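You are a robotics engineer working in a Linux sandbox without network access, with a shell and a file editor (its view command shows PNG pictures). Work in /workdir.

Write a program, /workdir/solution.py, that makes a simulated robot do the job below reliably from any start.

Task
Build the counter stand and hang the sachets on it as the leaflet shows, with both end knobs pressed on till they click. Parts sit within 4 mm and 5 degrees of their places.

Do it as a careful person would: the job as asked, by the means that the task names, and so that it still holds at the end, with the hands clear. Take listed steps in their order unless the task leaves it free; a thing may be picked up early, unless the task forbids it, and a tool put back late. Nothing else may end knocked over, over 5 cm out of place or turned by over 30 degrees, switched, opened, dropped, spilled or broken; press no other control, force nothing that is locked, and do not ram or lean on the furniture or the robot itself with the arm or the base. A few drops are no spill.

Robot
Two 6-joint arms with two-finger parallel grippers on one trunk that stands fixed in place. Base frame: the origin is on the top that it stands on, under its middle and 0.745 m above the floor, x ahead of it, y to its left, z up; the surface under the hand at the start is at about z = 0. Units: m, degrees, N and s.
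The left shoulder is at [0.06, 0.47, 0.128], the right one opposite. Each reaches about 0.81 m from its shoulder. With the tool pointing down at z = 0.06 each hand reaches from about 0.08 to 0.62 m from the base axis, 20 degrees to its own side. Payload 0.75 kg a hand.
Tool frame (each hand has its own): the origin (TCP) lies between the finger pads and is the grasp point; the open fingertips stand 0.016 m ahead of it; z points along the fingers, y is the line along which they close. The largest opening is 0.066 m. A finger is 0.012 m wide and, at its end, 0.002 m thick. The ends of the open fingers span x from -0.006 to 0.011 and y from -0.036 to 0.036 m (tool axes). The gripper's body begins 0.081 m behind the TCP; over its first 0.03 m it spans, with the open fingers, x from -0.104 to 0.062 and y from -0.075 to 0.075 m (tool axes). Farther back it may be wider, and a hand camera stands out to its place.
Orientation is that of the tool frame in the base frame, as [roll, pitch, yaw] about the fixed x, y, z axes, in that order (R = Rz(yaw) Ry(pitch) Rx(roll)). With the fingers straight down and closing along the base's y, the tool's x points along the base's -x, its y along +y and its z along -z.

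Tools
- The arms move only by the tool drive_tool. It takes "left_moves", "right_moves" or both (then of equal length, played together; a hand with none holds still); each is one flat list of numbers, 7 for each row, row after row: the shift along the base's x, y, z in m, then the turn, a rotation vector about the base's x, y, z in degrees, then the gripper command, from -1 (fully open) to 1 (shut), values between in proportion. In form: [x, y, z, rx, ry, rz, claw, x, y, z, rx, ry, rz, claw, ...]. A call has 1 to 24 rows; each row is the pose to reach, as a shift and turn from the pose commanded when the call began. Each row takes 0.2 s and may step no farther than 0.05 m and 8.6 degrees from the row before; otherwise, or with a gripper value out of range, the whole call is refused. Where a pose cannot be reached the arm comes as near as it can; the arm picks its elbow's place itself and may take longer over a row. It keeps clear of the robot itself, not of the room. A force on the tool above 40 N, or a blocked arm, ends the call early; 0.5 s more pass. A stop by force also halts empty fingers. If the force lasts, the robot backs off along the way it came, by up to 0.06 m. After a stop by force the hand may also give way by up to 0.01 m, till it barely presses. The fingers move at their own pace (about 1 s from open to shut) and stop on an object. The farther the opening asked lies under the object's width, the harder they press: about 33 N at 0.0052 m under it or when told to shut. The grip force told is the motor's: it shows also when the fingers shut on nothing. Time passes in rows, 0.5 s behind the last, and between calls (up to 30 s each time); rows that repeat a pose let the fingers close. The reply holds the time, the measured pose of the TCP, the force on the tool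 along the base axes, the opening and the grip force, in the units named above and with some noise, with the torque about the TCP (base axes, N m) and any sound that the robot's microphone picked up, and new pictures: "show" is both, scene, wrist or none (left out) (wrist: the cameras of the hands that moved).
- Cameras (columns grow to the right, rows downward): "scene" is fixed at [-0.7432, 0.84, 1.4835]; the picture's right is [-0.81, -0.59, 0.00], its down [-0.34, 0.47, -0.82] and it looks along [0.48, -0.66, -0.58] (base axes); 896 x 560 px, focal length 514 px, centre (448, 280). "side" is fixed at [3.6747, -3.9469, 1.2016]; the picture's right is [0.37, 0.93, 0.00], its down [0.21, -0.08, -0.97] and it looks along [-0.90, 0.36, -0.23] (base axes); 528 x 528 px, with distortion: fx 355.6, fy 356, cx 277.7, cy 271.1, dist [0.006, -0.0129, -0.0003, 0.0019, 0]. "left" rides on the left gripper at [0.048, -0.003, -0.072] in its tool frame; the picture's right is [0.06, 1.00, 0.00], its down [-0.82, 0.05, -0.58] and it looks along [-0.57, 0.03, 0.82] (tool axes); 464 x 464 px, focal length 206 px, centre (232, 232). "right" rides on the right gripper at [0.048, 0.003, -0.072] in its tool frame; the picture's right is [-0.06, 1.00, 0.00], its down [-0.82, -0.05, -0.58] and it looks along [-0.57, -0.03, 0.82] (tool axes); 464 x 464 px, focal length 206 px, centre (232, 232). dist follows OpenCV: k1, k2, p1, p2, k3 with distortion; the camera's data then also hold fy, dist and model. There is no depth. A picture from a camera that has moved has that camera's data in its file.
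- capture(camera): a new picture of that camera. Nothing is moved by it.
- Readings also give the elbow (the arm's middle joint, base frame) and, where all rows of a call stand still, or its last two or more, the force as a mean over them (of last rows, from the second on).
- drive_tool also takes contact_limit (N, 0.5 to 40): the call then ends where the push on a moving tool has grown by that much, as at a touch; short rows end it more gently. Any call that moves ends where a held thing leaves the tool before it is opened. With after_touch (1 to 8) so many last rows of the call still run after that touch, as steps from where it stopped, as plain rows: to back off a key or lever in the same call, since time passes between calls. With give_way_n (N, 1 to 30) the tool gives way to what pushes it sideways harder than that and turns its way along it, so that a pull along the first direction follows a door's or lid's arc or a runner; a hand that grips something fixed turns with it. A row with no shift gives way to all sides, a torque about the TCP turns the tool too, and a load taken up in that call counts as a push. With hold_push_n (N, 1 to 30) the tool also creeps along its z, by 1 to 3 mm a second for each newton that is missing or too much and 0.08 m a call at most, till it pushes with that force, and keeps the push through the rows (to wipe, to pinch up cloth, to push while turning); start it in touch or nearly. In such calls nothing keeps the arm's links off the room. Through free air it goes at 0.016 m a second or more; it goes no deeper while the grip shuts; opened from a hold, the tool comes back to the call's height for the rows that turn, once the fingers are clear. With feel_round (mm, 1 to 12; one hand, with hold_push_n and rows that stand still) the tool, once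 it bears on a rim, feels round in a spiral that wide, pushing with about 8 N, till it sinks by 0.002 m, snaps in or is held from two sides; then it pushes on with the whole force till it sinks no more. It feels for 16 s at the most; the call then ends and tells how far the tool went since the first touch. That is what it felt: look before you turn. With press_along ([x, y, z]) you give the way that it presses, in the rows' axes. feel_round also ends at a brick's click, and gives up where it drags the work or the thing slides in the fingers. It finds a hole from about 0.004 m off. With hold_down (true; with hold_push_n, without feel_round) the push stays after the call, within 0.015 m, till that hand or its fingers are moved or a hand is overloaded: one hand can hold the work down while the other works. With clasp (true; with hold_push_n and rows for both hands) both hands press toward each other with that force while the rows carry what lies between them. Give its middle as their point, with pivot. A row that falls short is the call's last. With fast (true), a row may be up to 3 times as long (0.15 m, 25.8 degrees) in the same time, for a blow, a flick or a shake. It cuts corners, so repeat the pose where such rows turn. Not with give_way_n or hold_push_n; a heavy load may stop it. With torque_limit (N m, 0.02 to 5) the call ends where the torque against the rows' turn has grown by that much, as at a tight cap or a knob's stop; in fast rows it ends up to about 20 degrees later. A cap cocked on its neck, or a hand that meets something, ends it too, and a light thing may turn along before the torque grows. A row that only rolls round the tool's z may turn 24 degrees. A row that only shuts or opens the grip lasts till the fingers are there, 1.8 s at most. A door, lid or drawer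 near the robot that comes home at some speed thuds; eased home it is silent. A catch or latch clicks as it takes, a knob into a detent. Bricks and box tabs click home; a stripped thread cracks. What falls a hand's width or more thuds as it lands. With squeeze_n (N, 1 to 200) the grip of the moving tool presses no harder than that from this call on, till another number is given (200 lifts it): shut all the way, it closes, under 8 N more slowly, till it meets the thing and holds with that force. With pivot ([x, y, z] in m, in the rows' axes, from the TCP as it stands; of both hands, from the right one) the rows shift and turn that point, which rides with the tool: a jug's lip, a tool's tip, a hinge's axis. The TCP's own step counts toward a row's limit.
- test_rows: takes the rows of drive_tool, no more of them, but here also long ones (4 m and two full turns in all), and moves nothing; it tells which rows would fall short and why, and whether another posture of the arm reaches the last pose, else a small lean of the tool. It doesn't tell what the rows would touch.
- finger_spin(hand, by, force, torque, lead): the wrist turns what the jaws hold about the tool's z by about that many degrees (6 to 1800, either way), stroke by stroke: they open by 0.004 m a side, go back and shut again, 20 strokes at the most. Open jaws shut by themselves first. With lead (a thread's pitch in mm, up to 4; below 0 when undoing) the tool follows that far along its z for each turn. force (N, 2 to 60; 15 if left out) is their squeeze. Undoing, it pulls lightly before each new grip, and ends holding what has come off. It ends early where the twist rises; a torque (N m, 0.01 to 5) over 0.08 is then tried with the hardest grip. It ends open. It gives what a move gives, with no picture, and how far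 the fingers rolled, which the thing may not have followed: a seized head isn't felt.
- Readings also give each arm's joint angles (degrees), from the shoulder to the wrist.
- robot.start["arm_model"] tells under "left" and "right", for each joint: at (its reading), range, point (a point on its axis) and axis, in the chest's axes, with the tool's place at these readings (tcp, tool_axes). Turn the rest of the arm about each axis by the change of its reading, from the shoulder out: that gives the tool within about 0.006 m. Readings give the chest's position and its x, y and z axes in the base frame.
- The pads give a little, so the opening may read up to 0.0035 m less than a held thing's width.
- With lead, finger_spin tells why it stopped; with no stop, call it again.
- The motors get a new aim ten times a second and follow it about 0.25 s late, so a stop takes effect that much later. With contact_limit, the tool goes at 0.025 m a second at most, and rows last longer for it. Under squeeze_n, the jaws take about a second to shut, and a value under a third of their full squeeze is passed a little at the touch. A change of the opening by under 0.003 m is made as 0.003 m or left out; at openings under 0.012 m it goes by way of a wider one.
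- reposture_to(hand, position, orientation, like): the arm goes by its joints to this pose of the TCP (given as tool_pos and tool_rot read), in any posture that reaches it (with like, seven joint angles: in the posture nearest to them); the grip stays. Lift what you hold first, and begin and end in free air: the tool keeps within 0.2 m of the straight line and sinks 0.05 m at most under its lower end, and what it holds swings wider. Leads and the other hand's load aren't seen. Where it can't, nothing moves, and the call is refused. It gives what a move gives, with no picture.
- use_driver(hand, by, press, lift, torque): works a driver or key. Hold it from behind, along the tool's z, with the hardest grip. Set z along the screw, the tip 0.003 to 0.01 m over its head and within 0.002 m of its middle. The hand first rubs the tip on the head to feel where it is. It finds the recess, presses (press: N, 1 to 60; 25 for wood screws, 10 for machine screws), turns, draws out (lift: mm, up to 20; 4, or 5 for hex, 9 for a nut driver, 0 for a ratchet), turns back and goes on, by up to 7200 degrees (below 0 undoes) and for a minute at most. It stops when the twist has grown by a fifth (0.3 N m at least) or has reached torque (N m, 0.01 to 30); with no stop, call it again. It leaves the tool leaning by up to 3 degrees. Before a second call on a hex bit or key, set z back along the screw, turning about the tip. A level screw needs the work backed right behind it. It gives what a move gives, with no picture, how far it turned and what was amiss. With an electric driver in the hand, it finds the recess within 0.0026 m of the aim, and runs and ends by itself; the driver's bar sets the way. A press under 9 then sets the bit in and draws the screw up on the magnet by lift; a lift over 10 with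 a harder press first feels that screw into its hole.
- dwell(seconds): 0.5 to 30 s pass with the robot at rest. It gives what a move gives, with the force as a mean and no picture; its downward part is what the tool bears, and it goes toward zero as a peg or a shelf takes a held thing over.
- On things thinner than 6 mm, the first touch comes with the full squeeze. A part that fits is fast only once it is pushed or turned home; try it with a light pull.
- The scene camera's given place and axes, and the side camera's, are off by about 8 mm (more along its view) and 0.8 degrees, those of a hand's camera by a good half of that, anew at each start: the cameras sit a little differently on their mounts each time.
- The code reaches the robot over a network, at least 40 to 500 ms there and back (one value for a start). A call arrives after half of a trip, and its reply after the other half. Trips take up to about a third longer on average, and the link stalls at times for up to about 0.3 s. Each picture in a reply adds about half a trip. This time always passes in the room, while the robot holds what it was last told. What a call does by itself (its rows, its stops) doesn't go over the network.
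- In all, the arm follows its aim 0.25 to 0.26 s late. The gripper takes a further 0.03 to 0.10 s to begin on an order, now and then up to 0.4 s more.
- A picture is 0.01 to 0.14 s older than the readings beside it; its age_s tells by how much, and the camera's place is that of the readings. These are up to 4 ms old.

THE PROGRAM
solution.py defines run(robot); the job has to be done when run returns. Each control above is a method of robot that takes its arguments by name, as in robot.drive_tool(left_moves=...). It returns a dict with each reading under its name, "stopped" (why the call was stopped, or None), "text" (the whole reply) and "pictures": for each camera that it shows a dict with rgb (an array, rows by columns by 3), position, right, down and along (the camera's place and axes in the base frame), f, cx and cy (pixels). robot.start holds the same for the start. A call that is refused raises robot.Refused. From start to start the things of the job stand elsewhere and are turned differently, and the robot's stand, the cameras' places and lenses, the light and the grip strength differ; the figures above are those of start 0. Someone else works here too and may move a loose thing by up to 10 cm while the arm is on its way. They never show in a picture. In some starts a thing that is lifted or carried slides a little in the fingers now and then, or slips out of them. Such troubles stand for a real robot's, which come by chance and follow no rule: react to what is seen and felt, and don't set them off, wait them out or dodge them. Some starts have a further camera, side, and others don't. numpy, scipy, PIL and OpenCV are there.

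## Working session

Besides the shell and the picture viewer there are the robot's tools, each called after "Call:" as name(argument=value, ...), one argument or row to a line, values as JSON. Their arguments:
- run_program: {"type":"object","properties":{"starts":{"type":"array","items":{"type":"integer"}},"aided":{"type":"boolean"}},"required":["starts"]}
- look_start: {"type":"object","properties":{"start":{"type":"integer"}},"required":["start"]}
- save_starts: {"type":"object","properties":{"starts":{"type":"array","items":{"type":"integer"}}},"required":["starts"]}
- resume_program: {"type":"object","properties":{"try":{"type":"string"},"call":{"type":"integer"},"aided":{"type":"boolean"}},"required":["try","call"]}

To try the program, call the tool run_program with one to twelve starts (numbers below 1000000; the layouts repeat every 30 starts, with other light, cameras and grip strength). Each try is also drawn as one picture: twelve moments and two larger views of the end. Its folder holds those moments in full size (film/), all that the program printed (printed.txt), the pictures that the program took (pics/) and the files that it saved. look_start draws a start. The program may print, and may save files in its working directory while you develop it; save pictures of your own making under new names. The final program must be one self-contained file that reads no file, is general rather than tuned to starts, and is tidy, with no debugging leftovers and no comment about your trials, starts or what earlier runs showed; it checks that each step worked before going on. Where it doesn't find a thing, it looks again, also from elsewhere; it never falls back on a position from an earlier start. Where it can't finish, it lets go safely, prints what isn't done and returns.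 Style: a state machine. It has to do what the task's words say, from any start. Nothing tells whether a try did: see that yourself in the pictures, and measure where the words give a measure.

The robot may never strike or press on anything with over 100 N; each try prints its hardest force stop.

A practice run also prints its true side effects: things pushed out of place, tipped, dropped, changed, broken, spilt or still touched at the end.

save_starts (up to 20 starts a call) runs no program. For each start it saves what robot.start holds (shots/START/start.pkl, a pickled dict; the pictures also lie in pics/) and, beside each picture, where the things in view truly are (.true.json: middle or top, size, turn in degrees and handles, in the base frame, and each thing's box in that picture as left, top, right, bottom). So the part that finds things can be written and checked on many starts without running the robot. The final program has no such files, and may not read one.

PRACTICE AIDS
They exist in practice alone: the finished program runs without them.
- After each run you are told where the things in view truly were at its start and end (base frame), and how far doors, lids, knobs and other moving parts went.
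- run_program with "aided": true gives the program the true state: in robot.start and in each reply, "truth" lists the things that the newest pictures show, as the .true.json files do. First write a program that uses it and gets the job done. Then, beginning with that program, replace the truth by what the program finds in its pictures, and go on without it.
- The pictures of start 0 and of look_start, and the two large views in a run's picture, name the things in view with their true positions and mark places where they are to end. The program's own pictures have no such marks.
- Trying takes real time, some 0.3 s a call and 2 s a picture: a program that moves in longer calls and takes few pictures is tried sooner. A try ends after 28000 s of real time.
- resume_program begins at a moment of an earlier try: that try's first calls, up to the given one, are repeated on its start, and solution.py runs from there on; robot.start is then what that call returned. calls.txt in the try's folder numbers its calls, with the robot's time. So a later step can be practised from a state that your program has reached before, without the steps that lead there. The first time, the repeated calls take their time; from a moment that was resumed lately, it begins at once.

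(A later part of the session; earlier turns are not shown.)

```bash
cd /workdir; cat src/00*.py 2>/dev/null; cat /tmp/g_new.py; cat src/20_calib.py
```

```text
import functools
import itertools
import math
from collections import namedtuple

import cv2
import numpy as np
from scipy import ndimage, sparse
from scipy.sparse.csgraph import connected_components
from scipy.spatial import ConvexHull, cKDTree
from scipy.spatial.transform import Rotation

cv2.setNumThreads(1)

# ----------------------------------------------------------------------------
# Geometry.  Poses are 4 x 4 matrices; lengths are metres, angles radians.
# ----------------------------------------------------------------------------
MM = 1e-3
DEG = math.pi / 180
EX, EY, EZ = np.eye(3)


def unit(v):
    v = np.asarray(v, float)
    return v / np.maximum(np.linalg.norm(v, axis=-1, keepdims=True), 1e-12)


def norm(v):
    return np.linalg.norm(v, axis=-1)


def skew(v):
    s = np.zeros(v.shape[:-1] + (3, 3))
    s[..., 0, 1], s[..., 0, 2], s[..., 1, 2] = -v[..., 2], v[..., 1], -v[..., 0]
    return s - s.swapaxes(-1, -2)


def rot(rotvec):
    return cv2.Rodrigues(np.asarray(rotvec, float).reshape(3, 1))[0]


def rotvec(R):
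    return Rotation.from_matrix(R).as_rotvec()


def axis_rot(axis, angle):
    """Turn(s) about the coordinate axis 0, 1 or 2."""
    c, s = np.cos(angle), np.sin(angle)
    i, j = (axis + 1) % 3, (axis + 2) % 3
    R = np.zeros(np.shape(angle) + (3, 3))
    R[..., axis, axis] = 1
    R[..., i, i], R[..., j, j], R[..., j, i], R[..., i, j] = c, c, s, -s
    return R


def pose(p=(0, 0, 0), R=np.eye(3)):
    p, R = np.asarray(p, float), np.asarray(R, float)
    T = np.zeros(np.broadcast_shapes(p.shape[:-1], R.shape[:-2]) + (4, 4))
    T[..., :3, :3], T[..., :3, 3], T[..., 3, 3] = R, p, 1
    return T


def flat_pose(x, y, z, yaw):
    return pose((x, y, z), axis_rot(2, yaw))


def inv(T):
    Rt = T[..., :3, :3].swapaxes(-1, -2)
    return pose(-(Rt @ T[..., :3, 3:])[..., 0], Rt)


def apply(T, points):
    return np.asarray(points, float) @ T[:3, :3].T + T[:3, 3]


def shifted(T, d):
    T = T.copy()
    T[..., :3, 3] += d
    return T


def turned(T, R, about):
    """T turned by R (base axes) about a point."""
    return pose(about - R @ about, R) @ T


def blend(A, B, s):
    turn = rotvec(B[:3, :3] @ A[:3, :3].T)
    return pose(A[:3, 3] + s * (B[:3, 3] - A[:3, 3]), rot(s * turn) @ A[:3, :3])


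def gap(A, B):
    """Distance and angle between two poses."""
    cos = (np.sum(A[:3, :3] * B[:3, :3]) - 1) / 2
    return norm(A[:3, 3] - B[:3, 3]), math.acos(np.clip(cos, -1, 1))


def angle(u, v):
    return math.acos(np.clip(unit(u) @ unit(v), -1, 1))


def wrap(a):
    return (a + math.pi) % (2 * math.pi) - math.pi


def yaw_of(v):
    return math.atan2(v[1], v[0])


def frame(z, x):
    """Axes with the given z and with x as near as can be to the given x."""
    z = unit(z)
    x = unit(np.asarray(x, float) - z * (z @ x))
    return np.column_stack([x, np.cross(z, x), z])


def swing(u, v):
    """The smallest turn that takes direction u to direction v."""
    return rot(unit(np.cross(u, v)) * angle(u, v))


def hand_axes(yaw, lean=0.0, roll=0.0):
    """Fingers down, leaning toward `yaw`; unrolled, the camera looks that way too."""
    return axis_rot(2, yaw) @ axis_rot(1, math.pi - lean) @ axis_rot(2, roll)


# ----------------------------------------------------------------------------
# Arm kinematics.  Joints: waist, shoulder, elbow, forearm, wrist, tool roll.
# ----------------------------------------------------------------------------
HANDS = ("left", "right")
SHOULDER = {"left": np.array([0.06, 0.47, 0.128]), "right": np.array([0.06, -0.47, 0.128])}
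JOINT_SIGN = {"left": np.array([-1, 1, 1, -1, 1, -1]), "right": np.ones(6)}
UPPER_ARM = np.array([0.05955, 0.0, 0.3])
FOREARM, HAND_LENGTH = 0.3, 0.1997
TOOL_AXES = np.array([[0, 0, 1.0], [0, 1, 0], [-1, 0, 0]])
JOINT_LOW = np.array([-170, -98, 14, -165, -100, -170]) * DEG
JOINT_HIGH = np.array([170, 66, 168, 165, 122, 170]) * DEG


def chain(hand, q):
    """Elbow, wrist, joint axes and tool pose; q may be a stack of joint vectors."""
    A0 = axis_rot(2, q[..., 0])
    elbow = SHOULDER[hand] + A0 @ axis_rot(1, q[..., 1]) @ UPPER_ARM
    A2 = A0 @ axis_rot(1, q[..., 1] + q[..., 2] - math.pi / 2)
    wrist = elbow + A2[..., 0] * FOREARM
    A4 = A2 @ axis_rot(0, q[..., 3]) @ axis_rot(1, q[..., 4])
    axes = np.stack([A0[..., 2], A0[..., 1], A0[..., 1], A2[..., 0], A4[..., 1], A4[..., 0]], -2)
    tool = pose(wrist + A4[..., 0] * HAND_LENGTH, A4 @ axis_rot(0, q[..., 5]) @ TOOL_AXES)
    return elbow, wrist, axes, tool


def fk(hand, q):
    return chain(hand, q)[3]


def ik(hand, T):
    """Joints for tool pose(s), elbow up and wrist bent down; NaN out of reach."""
    w = T[..., :3, 3] - T[..., :3, 2] * HAND_LENGTH - SHOULDER[hand]
    r, d, a = np.hypot(w[..., 0], w[..., 1]), norm(w), norm(UPPER_ARM)
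    cos = (a * a + d * d - FOREARM ** 2) / (2 * a * d)
    rise = np.arctan2(w[..., 2], r) + np.arccos(np.where(np.abs(cos) <= 1, cos, np.nan))
    q0 = np.arctan2(w[..., 1], w[..., 0])
    q1 = math.pi / 2 - rise - math.atan2(UPPER_ARM[0], UPPER_ARM[2])
    slope = np.arctan2(w[..., 2] - a * np.sin(rise), r - a * np.cos(rise))
    M = (axis_rot(2, q0) @ axis_rot(1, -slope)).swapaxes(-1, -2) @ T[..., :3, :3] @ TOOL_AXES.T
    return np.stack([q0, q1, math.pi / 2 - q1 - slope,
                     np.arctan2(M[..., 1, 0], -M[..., 2, 0]),
                     np.arccos(np.clip(M[..., 0, 0], -1, 1)),
                     np.arctan2(M[..., 0, 1], M[..., 0, 2])], -1)


def moments(hand, q, loads):
    """The joint torques of forces (last joint that bears it, force, place), given the arm's points."""
    elbow, wrist, axes, tool = chain(hand, q)
    shoulder = SHOULDER[hand] + 0 * elbow
    points = np.stack([shoulder, shoulder, elbow, elbow, wrist, wrist], -2)
    return sum((np.arange(6) <= last) * np.sum(axes * np.cross(at[..., None, :] - points, force), -1)
               for last, force, at in loads(shoulder, elbow, wrist, tool))


def gravity_torque(hand, q, load=0.0):
    """What the joints must give to bear the arm and a load at the TCP (kg)."""
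    return moments(hand, q, lambda shoulder, elbow, wrist, tool: [
        (1, 0.8 * 9.8 * EZ, 0.4 * shoulder + 0.6 * elbow), (2, 0.6 * 9.8 * EZ, 0.55 * elbow + 0.45 * wrist),
        (5, 0.75 * 9.8 * EZ, tool[..., :3, :] @ (-0.012, 0, -0.125, 1)), (5, load * 9.8 * EZ, tool[..., :3, 3])])


def push_torque(hand, q, force):
    """What the joints must give for the TCP to push with a force."""
    return moments(hand, q, lambda shoulder, elbow, wrist, tool: [(5, force, tool[..., :3, 3])])


def read_tool(reply, hand):
    R = Rotation.from_euler("xyz", reply[hand + "_tool_rot"], degrees=True).as_matrix()
    return pose(reply[hand + "_tool_pos"], R)


def read_camera(picture):
    axes = np.array([picture["right"], picture["down"], picture["along"]], float).T
    return pose(picture["position"], Rotation.from_matrix(axes).as_matrix())


# ----------------------------------------------------------------------------
# Calibration.  The readings are off by joint offsets, a tilt of each arm's
# base and the camera's seat; a bundle adjustment on the hand pictures finds them.
# ----------------------------------------------------------------------------
class ArmModel:
    """Turns read poses into true ones and back."""
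    OFFSET, TILT, SHIFT, CAM_SHIFT, CAM_TURN, FLEX = (
        slice(0, 6), slice(6, 8), slice(8, 11), slice(11, 14), slice(14, 17), slice(17, 20))
    SIGMA = np.r_[[2 * DEG] * 6, [0.5 * DEG] * 2, [0.7 * MM] * 3, [4 * MM] * 3, [0.3 * DEG] * 3,
                  [0.05 * DEG, 0.1 * DEG, 0.2 * DEG]]

    def __init__(self, hand, nominal_mount):
        self.hand = hand
        self.nominal_mount = nominal_mount
        self.params = np.zeros(len(self.SIGMA))

    def base(self, params):
        R = rot([*params[self.TILT], 0])
        return shifted(turned(np.eye(4), R, SHOULDER[self.hand]), params[self.SHIFT])

    def mount(self, params=None):
        params = self.params if params is None else params
        return pose(self.nominal_mount[:3, 3] + params[self.CAM_SHIFT],
                    rot(params[self.CAM_TURN]) @ self.nominal_mount[:3, :3])

    def offsets(self, q, params):
        flex = np.zeros(6)
        flex[[1, 2, 4]] = params[self.FLEX]
        return params[self.OFFSET] + flex * gravity_torque(self.hand, q)

    def tool(self, q, params=None):
        """True tool pose at read joints q."""
        params = self.params if params is None else params
        return self.base(params) @ fk(self.hand, q + self.offsets(q, params))

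    def rough_joints(self, T):
        """Read joints for true tool pose(s), leaving out the flex."""
        return ik(self.hand, inv(self.base(self.params)) @ T) - self.params[self.OFFSET]

    def joints(self, T):
        q = self.rough_joints(T)
        return q + self.params[self.OFFSET] - self.offsets(q, self.params)


class View:
    """One picture from a hand camera with the arm's state when it was taken."""

    def __init__(self, model, picture, width):
        self.model, self.hand, self.width = model, model.hand, width
        self.rgb = np.ascontiguousarray(picture["rgb"])
        self.f = float(picture["f"])
        self.centre = np.array([picture["cx"], picture["cy"]]) - 0.5
        self.read = read_camera(picture)
        self.gain = np.ones(3, np.float32)
        self.screens = []
        self.place()

    def place(self):
        self.q = ik(self.hand, self.read @ inv(self.model.nominal_mount))
        self.tool = self.model.tool(self.q)
        self.set_camera(self.tool @ self.model.mount())

    def set_camera(self, T):
        self.T, self.eye, self.R = T, T[:3, 3], T[:3, :3]

    def project(self, points):
        """Pixels and depths of base-frame points."""
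        c = (points - self.eye) @ self.R
        return c[..., :2] / np.maximum(c[..., 2:], 5 * MM) * self.f + self.centre, c[..., 2]

    def rays(self, pixels):
        n = (np.asarray(pixels, float) - self.centre) / self.f
        return unit(np.concatenate([n, np.ones(n.shape[:-1] + (1,))], -1) @ self.R.T)

    def on_plane(self, pixels, z):
        d = self.rays(pixels)
        return self.eye + d * ((z - self.eye[2]) / np.minimum(d[..., 2], -1e-3))[..., None]

    def colours(self, pixels):
        """Balanced colours (0..1) at a two-dimensional array of pixels."""
        samples = cv2.remap(self.rgb, pixels.astype(np.float32), None, cv2.INTER_LINEAR, borderMode=cv2.BORDER_REPLICATE)
        return samples * (self.gain / 255)

    def inside(self, pixels, depth, border=2):
        h, w = self.rgb.shape[:2]
        u, v = pixels[..., 0], pixels[..., 1]
        return (depth > 0.01) & (u >= border) & (v >= border) & (u <= w - 1 - border) & (v <= h - 1 - border)


def steady_dark(views):
    """Per pixel, how bright it gets over the views: only the fingers stay dark."""
    return np.percentile([v.rgb.max(2) for v in views], 80, axis=0).astype(np.float32)


def feature_tracks(views):
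    """SIFT tracks as (view index, track index, pixel) per observation."""
    sift = cv2.SIFT_create(900, contrastThreshold=0.012, enable_precise_upscale=True)
    fingers = {h: cv2.dilate((steady_dark([v for v in views if v.hand == h]) < 75).astype(np.uint8),
                             np.ones((9, 9), np.uint8)) for h in HANDS}
    pixels, descriptors, rays = [], [], []
    for view in views:
        keys, d = sift.detectAndCompute(cv2.cvtColor(view.rgb, cv2.COLOR_RGB2GRAY), 1 - fingers[view.hand])
        pixels.append(np.array([k.pt for k in keys]))
        descriptors.append(np.sqrt(d / d.sum(1, keepdims=True)))
        rays.append(view.rays(pixels[-1]))
    first = np.cumsum([0] + [len(p) for p in pixels])
    links = []
    for a, b in itertools.combinations(range(len(views)), 2):
        A, B = views[a], views[b]
        if A.R[:, 2] @ B.R[:, 2] < 0.35:
            continue
        alike = descriptors[a] @ descriptors[b].T
        i, j = np.arange(len(alike)), alike.argmax(1)
        best, mutual = alike[i, j], alike.max(0)[j] == alike[i, j]
        alike[i, j] = 0
        off_plane = np.abs(np.sum(np.cross(rays[a], rays[b][j]) * unit(A.eye - B.eye), 1))
        keep = mutual & (1 - best < 0.64 * (1 - alike.max(1))) & (off_plane < 0.2)
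        i, j = i[keep], j[keep]
        if len(i) < 14:
            continue
        _, inliers = cv2.findEssentialMat((pixels[a][i] - A.centre) / A.f, (pixels[b][j] - B.centre) / B.f,
                                          np.eye(3), cv2.USAC_FAST, 0.99, 1.0 / A.f)
        if inliers is not None and inliers.sum() >= 12:
            keep = inliers.ravel() > 0
            links.append(np.column_stack([i[keep] + first[a], j[keep] + first[b]]))
    links = np.vstack(links)
    graph = sparse.coo_matrix((np.ones(len(links)), links.T), (first[-1], first[-1]))
    track = connected_components(graph, directed=False)[1]
    owner = np.repeat(np.arange(len(views)), np.diff(first))
    length = np.bincount(track)
    distinct = np.bincount(np.unique(track * len(views) + owner) // len(views))
    keep = ((length >= 3) & (length == distinct))[track]
    return owner[keep], np.unique(track[keep], return_inverse=True)[1], np.vstack(pixels)[keep]


def camera_jacobian(view):
    """How the view's camera shifts and turns with each parameter of its arm."""
    model, columns = view.model, []
    T0 = model.tool(view.q) @ model.mount()
    for step in np.eye(len(model.params)) * 1e-5:
        T = model.tool(view.q, model.params + step) @ model.mount(model.params + step)
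        turn = T[:3, :3] @ T0[:3, :3].T
        columns.append(np.r_[T[:3, 3] - T0[:3, 3], turn[2, 1], turn[0, 2], turn[1, 0]] / 1e-5)
    return np.array(columns).T


class Bundle:
    """Fits both arm models to the feature tracks of a set of views."""
    VIEW_SIGMA = np.r_[[0.15 * MM] * 3, [0.02 * DEG] * 3]
    PIXEL_SIGMA = 0.5

    def __init__(self, models, views):
        self.models, self.views = models, views
        self.owner, self.track, self.pixels = feature_tracks(views)
        self.count = self.track.max() + 1
        some = np.zeros(self.count, int)
        some[self.track] = np.arange(len(self.track))
        self.origin = np.array([views[k].eye for k in self.owner[some]])
        self.bearing = np.array([views[self.owner[i]].rays(self.pixels[i]) for i in some])
        self.nearness = np.full(self.count, 2.0)
        self.noise = np.zeros((len(views), 6))
        self.error = np.zeros(len(self.track))

    def points(self):
        return self.origin + self.bearing / self.nearness[:, None]

    def step(self, scale, extra=None):
        """One robust Gauss-Newton step; `extra` adds (Hessian, gradient) on the arm parameters."""
        views, k, t, n, m = self.views, self.owner, self.track, self.count, len(self.views)
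        eye = np.array([v.eye for v in views]) + self.noise[:, :3]
        Rt = np.array([rot(e[3:]) @ v.R for v, e in zip(views, self.noise)])[k].swapaxes(1, 2)
        f, centre = np.array([v.f for v in views])[k, None], np.array([v.centre for v in views])[k]
        u1 = unit(np.cross(self.bearing, (0.3, 0.5, 0.8)))
        u2 = np.cross(self.bearing, u1)
        world = self.bearing[t] + self.nearness[t, None] * (self.origin[t] - eye[k])
        c = (Rt @ world[..., None])[..., 0]
        z = np.maximum(c[:, 2:], 0.05)
        miss = c[:, :2] / z * f + centre - self.pixels
        self.error = norm(miss)
        weight = 1 / np.sqrt(1 + (self.error[:, None] / scale) ** 2) / self.PIXEL_SIGMA
        J = np.concatenate([np.broadcast_to(np.eye(2), (len(k), 2, 2)), -(c[:, :2] / z)[..., None]], 2)
        J = J @ Rt * (f / z * weight)[..., None]
        miss = (miss * weight)[..., None]
        Jc = np.concatenate([-J * self.nearness[t, None, None], J @ skew(world)], 2)
        Jp = J @ np.stack([u1[t], u2[t], self.origin[t] - eye[k]], 2)

        def summed(index, size, values):
            total = np.zeros((size,) + values.shape[1:])
            np.add.at(total, index, values)
            return total

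        def diagonal(blocks):
            return sparse.bsr_matrix((blocks, np.arange(len(blocks)), np.arange(len(blocks) + 1))).tocsr()

        JcT, JpT = Jc.swapaxes(1, 2), Jp.swapaxes(1, 2)
        point_inverse = diagonal(np.linalg.inv(summed(t, n, JpT @ Jp) + np.diag([1, 1, 0.3])))
        point_gradient = summed(t, n, JpT @ miss).ravel()
        rows, columns = np.broadcast_arrays(6 * k[:, None, None] + np.arange(6)[:, None],
                                            3 * t[:, None, None] + np.arange(3))
        mixed = sparse.csr_matrix(((JcT @ Jp).ravel(), (rows.ravel(), columns.ravel())), (6 * m, 3 * n))
        S = (diagonal(summed(k, m, JcT @ Jc)) - mixed @ point_inverse @ mixed.T).toarray()
        g = summed(k, m, JcT @ miss).ravel() - mixed @ (point_inverse @ point_gradient)

        size = len(ArmModel.SIGMA)
        A = np.hstack([np.zeros((6 * m, 2 * size)), np.eye(6 * m)])
        for i, view in enumerate(views):
            at = HANDS.index(view.hand) * size
            A[6 * i:6 * i + 6, at:at + size] = camera_jacobian(view)
        prior = np.r_[ArmModel.SIGMA, ArmModel.SIGMA, np.tile(self.VIEW_SIGMA, m)] ** -2.0
        now = np.r_[self.models["left"].params, self.models["right"].params, self.noise.ravel()]
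        H, g = A.T @ S @ A + np.diag(prior), A.T @ g + prior * now
        if extra is not None:
            H[:2 * size, :2 * size] += extra[0]
            g[:2 * size] += extra[1]
        change = -np.linalg.solve(H, g)
        moved = -(point_inverse @ (point_gradient + mixed.T @ (A @ change))).reshape(n, 3)
        for i, hand in enumerate(HANDS):
            self.models[hand].params += change[i * size:(i + 1) * size]
        self.noise += change[2 * size:].reshape(m, 6)
        self.bearing = unit(self.bearing + u1 * moved[:, :1] + u2 * moved[:, 1:2])
        self.nearness = np.clip(self.nearness + moved[:, 2], 0.05, 15)
        for view in views:
            view.place()
```

```bash
cd /workdir; cat src/30_motion.py src/40_shapes.py
```

```text
# ----------------------------------------------------------------------------
# Motion.  Paths are rows of read joints.  The joints sag and stick, so the
# commands lead the path by what gravity and friction will take away.
# ----------------------------------------------------------------------------
class Trouble(Exception):
    """A step did not come off; the state machine looks again and goes on from what it sees."""


ROW_SHIFT, ROW_TURN, ROWS_PER_CALL = 0.05, 8.6 * DEG, 24
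WIDEST = 0.066
FAST, STEADY, SLOW, CREEP = 0.04, 0.025, 0.01, 0.003      # metres a row
SHAKE = (2.5, -2.5, 2.2, -2.0, 1.7, -1.4, 1.0, -0.5, 0.0)   # in frictions; frees stuck joints


def claw_for(width):
    return float(np.clip(1 - 2 * width / WIDEST, -1, 1))


def divided(path, step=1.5 * DEG):
    """The same joint path with points no farther apart than `step`."""
    path = np.asarray(path, float)
    parts = [np.linspace(a, b, int(np.abs(b - a).max() / step) + 2)[1:] for a, b in zip(path, path[1:])]
    return np.vstack([path[:1]] + parts)


def strides(hand, path):
    """The tool's shift and turn from each point of a joint path to the next."""
    T = fk(hand, np.asarray(path))
    cos = (np.sum(T[1:, :3, :3] * T[:-1, :3, :3], (1, 2)) - 1) / 2
    return norm(np.diff(T[:, :3, 3], axis=0)), np.arccos(np.clip(cos, -1, 1))


def paced(paths, speed):
    """Joint paths cut into equally many rows that start and end gently."""
    paths = {hand: divided(path) for hand, path in paths.items()}
    effort = {}
    for hand, path in paths.items():
        shift, turn = strides(hand, path)
        swing_ = np.maximum(turn, 0.7 * np.abs(np.diff(path, axis=0)).max(1))
        effort[hand] = np.r_[0, np.cumsum(np.maximum(shift / speed, swing_ / min(7 * DEG, 5 * speed)) + 1e-9)]
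    rows = np.arange(math.ceil(max(e[-1] for e in effort.values()) + (1.2 if speed > SLOW else 0))) + 0.5
    share = np.cumsum(np.minimum(np.minimum(rows, rows[::-1]) + 0.3, 1.8 if speed > SLOW else 0.5))
    return {hand: np.column_stack([np.interp(share / share[-1] * effort[hand][-1], effort[hand], joint)
                                   for joint in path.T]) for hand, path in paths.items()}


class Arm:
    """One arm: its model, its latest readings and what it was last told."""
    SAG = np.array([0, 0.18, 0.155, 0.9, 0.7, 3.0]) * DEG          # per N m
    FRICTION = np.array([0.19, 0.23, 0.14, 0.24, 0.22, 0.24]) * DEG
    FRICTION_PER_LOAD = np.array([0, 0.084, 0.097, 0, 0, 0]) * DEG

    def __init__(self, hand, start):
        self.hand = hand
        self.model = ArmModel(hand, inv(read_tool(start, hand)) @ read_camera(start["pictures"][hand]))
        self.claw, self.load = -1.0, 0.0
        self.read(start)
        self.command = self.balanced(self.q)

    def read(self, reply):
        self.q = ik(self.hand, read_tool(reply, self.hand))
        self.width = reply[self.hand + "_width"]

    @property
    def tool(self):
        return self.model.tool(self.q)

    def balanced(self, q):
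        """The command under which a joint without friction would rest at q."""
        return q - self.SAG * gravity_torque(self.hand, q, self.load)

    def friction(self, q):
        return self.FRICTION + self.FRICTION_PER_LOAD * np.abs(gravity_torque(self.hand, q, self.load))

    def commands(self, rows, ending):
        """Commands for path rows; `ending` gives the lead of the closing rows, in frictions."""
        way, reached, commands = np.zeros(6), self.q, []
        for q in rows:
            moves = np.abs(q - reached) > 0.04 * DEG
            way, reached = np.where(moves, np.sign(q - reached), way), np.where(moves, q, reached)
            commands.append(self.balanced(q) + way * self.friction(q))
        if ending is SHAKE:
            way = np.where(way == 0, 1, way)
        self.way = way
        return np.array(commands + [self.balanced(rows[-1]) + lead * way * self.friction(rows[-1]) for lead in ending])

    def line(self, goal, start=None):
        """Joint path along a straight line to a true tool pose."""
        start = self.tool if start is None else start
        distance, turn = gap(start, goal)
        steps = np.linspace(0, 1, int(max(distance / 0.01, turn / (3 * DEG))) + 2)
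        path = np.array([self.model.joints(blend(start, goal, s)) for s in steps])
        if not np.isfinite(path).all():
            raise Trouble("a move of the %s hand is out of reach" % self.hand)
        return path


class Rig:
    """The robot's controls, with both arms' state kept up to date."""
    HOLD = (1, 1, 0)

    def __init__(self, robot):
        self.robot = robot
        self.arms = {hand: Arm(hand, robot.start) for hand in HANDS}
        self.reply = robot.start

    def call(self, name, **arguments):
        try:
            self.reply = getattr(self.robot, name)(**arguments)
        except self.robot.Refused as refusal:
            raise Trouble("%s was refused: %s" % (name, refusal))
        for hand, arm in self.arms.items():
            if hand + "_tool_pos" in self.reply:
                arm.read(self.reply)
        return self.reply

    def play(self, commands, show="none", **options):
        """Sends equally long joint commands as rows, in as many calls as they need."""
        commands = {hand: np.vstack([self.arms[hand].command, c]) for hand, c in commands.items()}
        pieces = np.max([np.maximum(shift / ROW_SHIFT, turn / ROW_TURN) for shift, turn in
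                         (strides(hand, c) for hand, c in commands.items())], 0) // 0.97 + 1
        at = np.concatenate([i + np.arange(1, n + 1) / n for i, n in enumerate(pieces)])
        calls = np.array_split(at, math.ceil(len(at) / ROWS_PER_CALL))
        for part in calls:
            moves = {}
            for hand, c in commands.items():
                arm = self.arms[hand]
                rows = np.column_stack([np.interp(part, np.arange(len(c)), joint) for joint in c.T])
                begin, poses = fk(hand, arm.command), fk(hand, rows)
                turns = rotvec(poses[:, :3, :3] @ begin[:3, :3].T) / DEG
                moves[hand + "_moves"] = np.column_stack(
                    [poses[:, :3, 3] - begin[:3, 3], turns, np.full(len(rows), arm.claw)]).ravel().tolist()
                arm.command = rows[-1]
            reply = self.call("drive_tool", **moves, **options, show=show if part is calls[-1] else "none")
            if reply["stopped"]:
                for hand in commands:
                    self.arms[hand].command = self.arms[hand].balanced(self.arms[hand].q)
                raise Trouble("the move was stopped: %s" % reply["stopped"])
        return reply

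    def follow(self, paths, speed=FAST, ending=HOLD, **options):
        rows = paced({hand: np.vstack([self.arms[hand].q, path]) for hand, path in paths.items()}, speed)
        return self.play({hand: self.arms[hand].commands(r, ending) for hand, r in rows.items()}, **options)

    def synchronise(self, hand):
        """Commands the present pose outright, so that what the arm was last told is known."""
        arm = self.arms[hand]
        command = arm.balanced(arm.q)
        T = fk(hand, command)
        self.call("reposture_to", hand=hand, position=T[:3, 3].tolist(),
                  orientation=Rotation.from_matrix(T[:3, :3]).as_euler("xyz", degrees=True).tolist())
        arm.command = command

    def look(self, hand):
        picture = self.call("capture", camera=hand)["pictures"][hand]
        return View(self.arms[hand].model, picture, self.arms[hand].width)
# ----------------------------------------------------------------------------
# Shapes.  Each is a few convex pieces (given in mm): z up, x to the front,
# the origin under the middle of the thing or of its line of pins.
# ----------------------------------------------------------------------------
PIN_Y = 115 * MM
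FOOT_TOP, FOOT_PIN_TOP = 14 * MM, 32 * MM
POST_SHOULDER, POST_TOP = 106 * MM, 136 * MM
RAIL_TOP, HEADER_BAR_TOP = 10 * MM, 8 * MM
PEG_YS, PEG_Z, PEG_RADIUS = np.array([-93, -31, 31, 93]) * MM, 5 * MM, 2.25 * MM
PEG_KNEE, PEG_TIP = np.array([50, 0, 5]) * MM, np.array([61, 0, 11]) * MM
SACHET_TOP, SACHET_HOLE_Z, HOLE_RADIUS = 90 * MM, 78 * MM, 5.5 * MM
KNOB_TOP = 23 * MM
TRAY_TOP = 8 * MM


def box(xs, ys, zs):
    return np.array(list(itertools.product(xs, ys, zs)), float)


def slab(extent, bevel):
    """A box with its edges taken off."""
    return np.vstack([box(*[(low + bevel * (i != k), high - bevel * (i != k)) for i, (low, high) in enumerate(extent)])
                      for k in range(3)])


def lathe(*rings, y=0, sides=20):
    """Corners of a turned piece; a ring is (z, radius) or (z, x radius, y radius)."""
    a = (np.arange(sides) + 0.5) * 2 * math.pi / sides
    grow = 2 / (1 + math.cos(math.pi / sides))
    return np.vstack([np.column_stack([grow * ring[1] * np.cos(a), y + grow * ring[-1] * np.sin(a),
                                       np.full(sides, ring[0])]) for ring in rings])


def rod(a, b, radius):
    a, b = np.asarray(a, float), np.asarray(b, float)
    return a + lathe((0, radius), (norm(b - a), radius), sides=8) @ frame(b - a, EY).T


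def hull_planes(corners):
    """Planes (n, d) of a convex piece: n . p + d <= 0 inside."""
    return np.unique(ConvexHull(corners).equations.round(6), axis=0)


def thinned(points, cell):
    return points[np.unique(np.round(points / cell), axis=0, return_index=True)[1]]


Edges = namedtuple("Edges", "point along face other_face out painted")


class Shape:
    """Outline samples for fitting, planes for hiding and a point cloud for keeping clear."""
    SPACING = 3 * MM

    def __init__(self, kind, painted, bare=(), holes=(), symmetry=1):
        self.kind, self.symmetry = kind, symmetry
        self.pieces = [np.asarray(piece) * MM for piece in [*painted, *bare]]
        self.planes = [hull_planes(piece) for piece in self.pieces]
        self.painted_planes = self.planes[:len(painted)]
        self.corners = np.vstack(self.pieces)
        self.middle = (self.corners.min(0) + self.corners.max(0)) / 2
        self.radius = norm(self.corners - self.middle).max()
        samples = [self.piece_edges(i, i < len(painted)) for i in range(len(self.pieces))]
        samples += [self.rim(np.array(centre) * MM, normal) for centre, normal in holes]
        self.edges = Edges(*(np.concatenate(column) for column in zip(*samples)))
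        self.cloud = thinned(np.vstack([self.corners] + [self.skin(piece) for piece in self.pieces]), 3.5 * MM)
        core = np.vstack([0.6 * thinned(self.skin(piece), 3.5 * MM) + 0.4 * piece.mean(0) for piece in self.pieces[:len(painted)]])
        self.core = core[np.random.default_rng(0).choice(len(core), 40)]

    def depth(self, points):
        """About how far points lie outside each piece (below 0: inside)."""
        return np.array([(points @ p[:, :3].T + p[:, 3]).max(-1) for p in self.planes])

    def piece_edges(self, index, painted):
        hull, rows = ConvexHull(self.pieces[index]), []
        for face, (corners, neighbours) in enumerate(zip(hull.simplices, hull.neighbors)):
            for skip, other in enumerate(neighbours):
                n1, n2 = hull.equations[[face, other], :3]
                if other > face and n1 @ n2 < 0.9995:
                    a, b = hull.points[np.delete(corners, skip)]
                    count = max(1, round(norm(b - a) / self.SPACING))
                    rows += [(a + (b - a) * (i + 0.5) / count, unit(b - a), n1, n2, unit(n1 + n2), painted)
                             for i in range(count)]
        edges = Edges(*map(np.array, zip(*rows)))
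        free = self.depth(edges.point + 0.4 * MM * edges.out).min(0) > 0.1 * MM
        return [column[free] for column in edges]

    @staticmethod
    def rim(centre, normal, count=14):
        a = np.arange(count) * 2 * math.pi / count
        radial = np.column_stack([np.cos(a), np.sin(a), 0 * a]) @ frame(normal, EY).T
        face = np.tile(normal, (count, 1))
        return [centre + HOLE_RADIUS * radial, np.cross(face, radial), face, 0 * face, -radial, np.ones(count, bool)]

    @staticmethod
    def skin(piece):
        points = []
        for a, b, c in piece[ConvexHull(piece).simplices]:
            a, b, c = sorted((a, b, c), key=lambda p: -norm(a + b + c - 3 * p))
            u, v = np.meshgrid(np.linspace(0, 1, int(max(norm(b - a), norm(c - a)) / (2.5 * MM)) + 2),
                               np.linspace(0, 1, int(norm(c - b) / (2.5 * MM)) + 2))
            points.append(a + u.reshape(-1, 1) * (b - a + v.reshape(-1, 1) * (c - b)))
        return np.vstack(points)


def pin(low, high, y=0):
    return lathe((low, 4.4), (high - 2, 4.4), (high, 3.4), y=y, sides=12)


ROUND = 0       # symmetry of a thing that looks the same however it is turned about its z
FOOT = Shape("foot", [slab(((-25, 95), (-130, 130), (4, 14)), 1.6)], [pin(14, 32, y) for y in (-115, 115)])
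POST = Shape("post", [lathe((0, 14.7), (3, 14.7)), lathe((3, 8.7), (102, 8.7)), lathe((102, 14.7), (105.6, 14.7))],
             [pin(105.6, 136)], symmetry=ROUND)
RAIL = Shape("rail", [box((-15, 15), (-130, 130), (0, 10))],
             [rod(a + (0, y, 0), b + (0, y, 0), 2.25) for y in PEG_YS / MM
              for a, b in ((np.array([15, 0, 5]), PEG_KNEE / MM), (PEG_KNEE / MM, PEG_TIP / MM))],
             [((0, y, z), up * EZ) for y in (-115, 115) for z, up in ((10, 1), (0, -1))])
HEADER = Shape("header", [box((-11.2, 11.2), (-130, 130), (0, 8)), box((-1.5, 1.5), (-94.5, 94.5), (8, 62))],
               holes=[((0, y, z), up * EZ) for y in (-115, 115) for z, up in ((8, 1), (0, -1))], symmetry=2)
SACHET = Shape("sachet", [np.vstack([lathe((0, 9.5, 23.7), (45, 9.5, 23.7)), box((-1.5, 1.5), (-24, 24), [56])]),
                          box((-1.5, 1.5), (-24, 24), (56, 90))],
               holes=[((0, 0, 78), side * EX) for side in (1, -1)], symmetry=2)
TRAY = Shape("tray", [box((-135, 135), (-145, 145), (0, 8))], symmetry=2)
KNOB = Shape("knob", [lathe((0, 10), (13, 10), (17, 9.1), (20, 7.1), (22, 4.4), (23, 1), sides=16)], symmetry=ROUND)


class Thing:
    """A part of the job and where it is believed to be."""

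    def __init__(self, shape, colour, T):
        self.shape, self.colour, self.T = shape, colour, T
        self.placed = False

    def __str__(self):
        return "%s %s" % (self.colour, self.shape.kind)

    @property
    def middle(self):
        return apply(self.T, self.shape.middle)

    @property
    def upright(self):
        return self.T[2, 2] > math.cos(25 * DEG)

    def planes(self):
        return moved_planes(self.shape.planes, self.T)

    def cloud(self):
        return apply(self.T, self.shape.cloud)


def moved_planes(pieces, T):
    back = inv(T)
    return [planes @ back for planes in pieces]


def pierced(eye, points, pieces, reach=1.0):
    """Which rays from the eye meet a convex piece within `reach` times the way to their points."""
    if not pieces or not len(points):
        return np.zeros(len(points), bool)
    planes, first = np.vstack(pieces), np.cumsum([0] + [len(p) for p in pieces[:-1]])
    slope = (points - eye) @ planes[:, :3].T
    t = -(planes[:, :3] @ eye + planes[:, 3]) / np.where(slope == 0, 1e-12, slope)
    enter = np.maximum.reduceat(np.where(slope < 0, t, 0), first, axis=1)
    leave = np.minimum.reduceat(np.where(slope >= 0, t, reach), first, axis=1)
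    return (enter < leave).any(1)


# The hand, in its tool frame.  A finger's sections are (z, half width, thickness).
FINGER = ((15, 5, 1.5), (0, 8, 5.5), (-20, 16, 14), (-50, 31, 26), (-60, 33, 26), (-77, 22, 26))
HAND_BOXES = (((-22, 22), (-75, 75), (-102, -77)), ((-42, 18), (-24, 24), (-140, -102)),
              ((-120, -42), (-26, 26), (-140, -99)), ((22, 62), (-13, 13), (-97, -76)),
              ((-38, 38), (-38, 38), (-225, -140)))
FINGER_PLANES = [hull_planes(np.vstack([box((-w, w), (0, side * t), [z]) for z, w, t in FINGER]) * MM)
                 for side in (1, -1)]
HAND_PLANES = [hull_planes(box(*extent) * MM) for extent in HAND_BOXES]


def finger_planes(tool, width, margin=2 * MM):
    return [moved_planes([planes - (0, 0, 0, margin)], tool @ pose((0, side * width / 2, 0)))[0]
            for planes, side in zip(FINGER_PLANES, (1, -1))]
```

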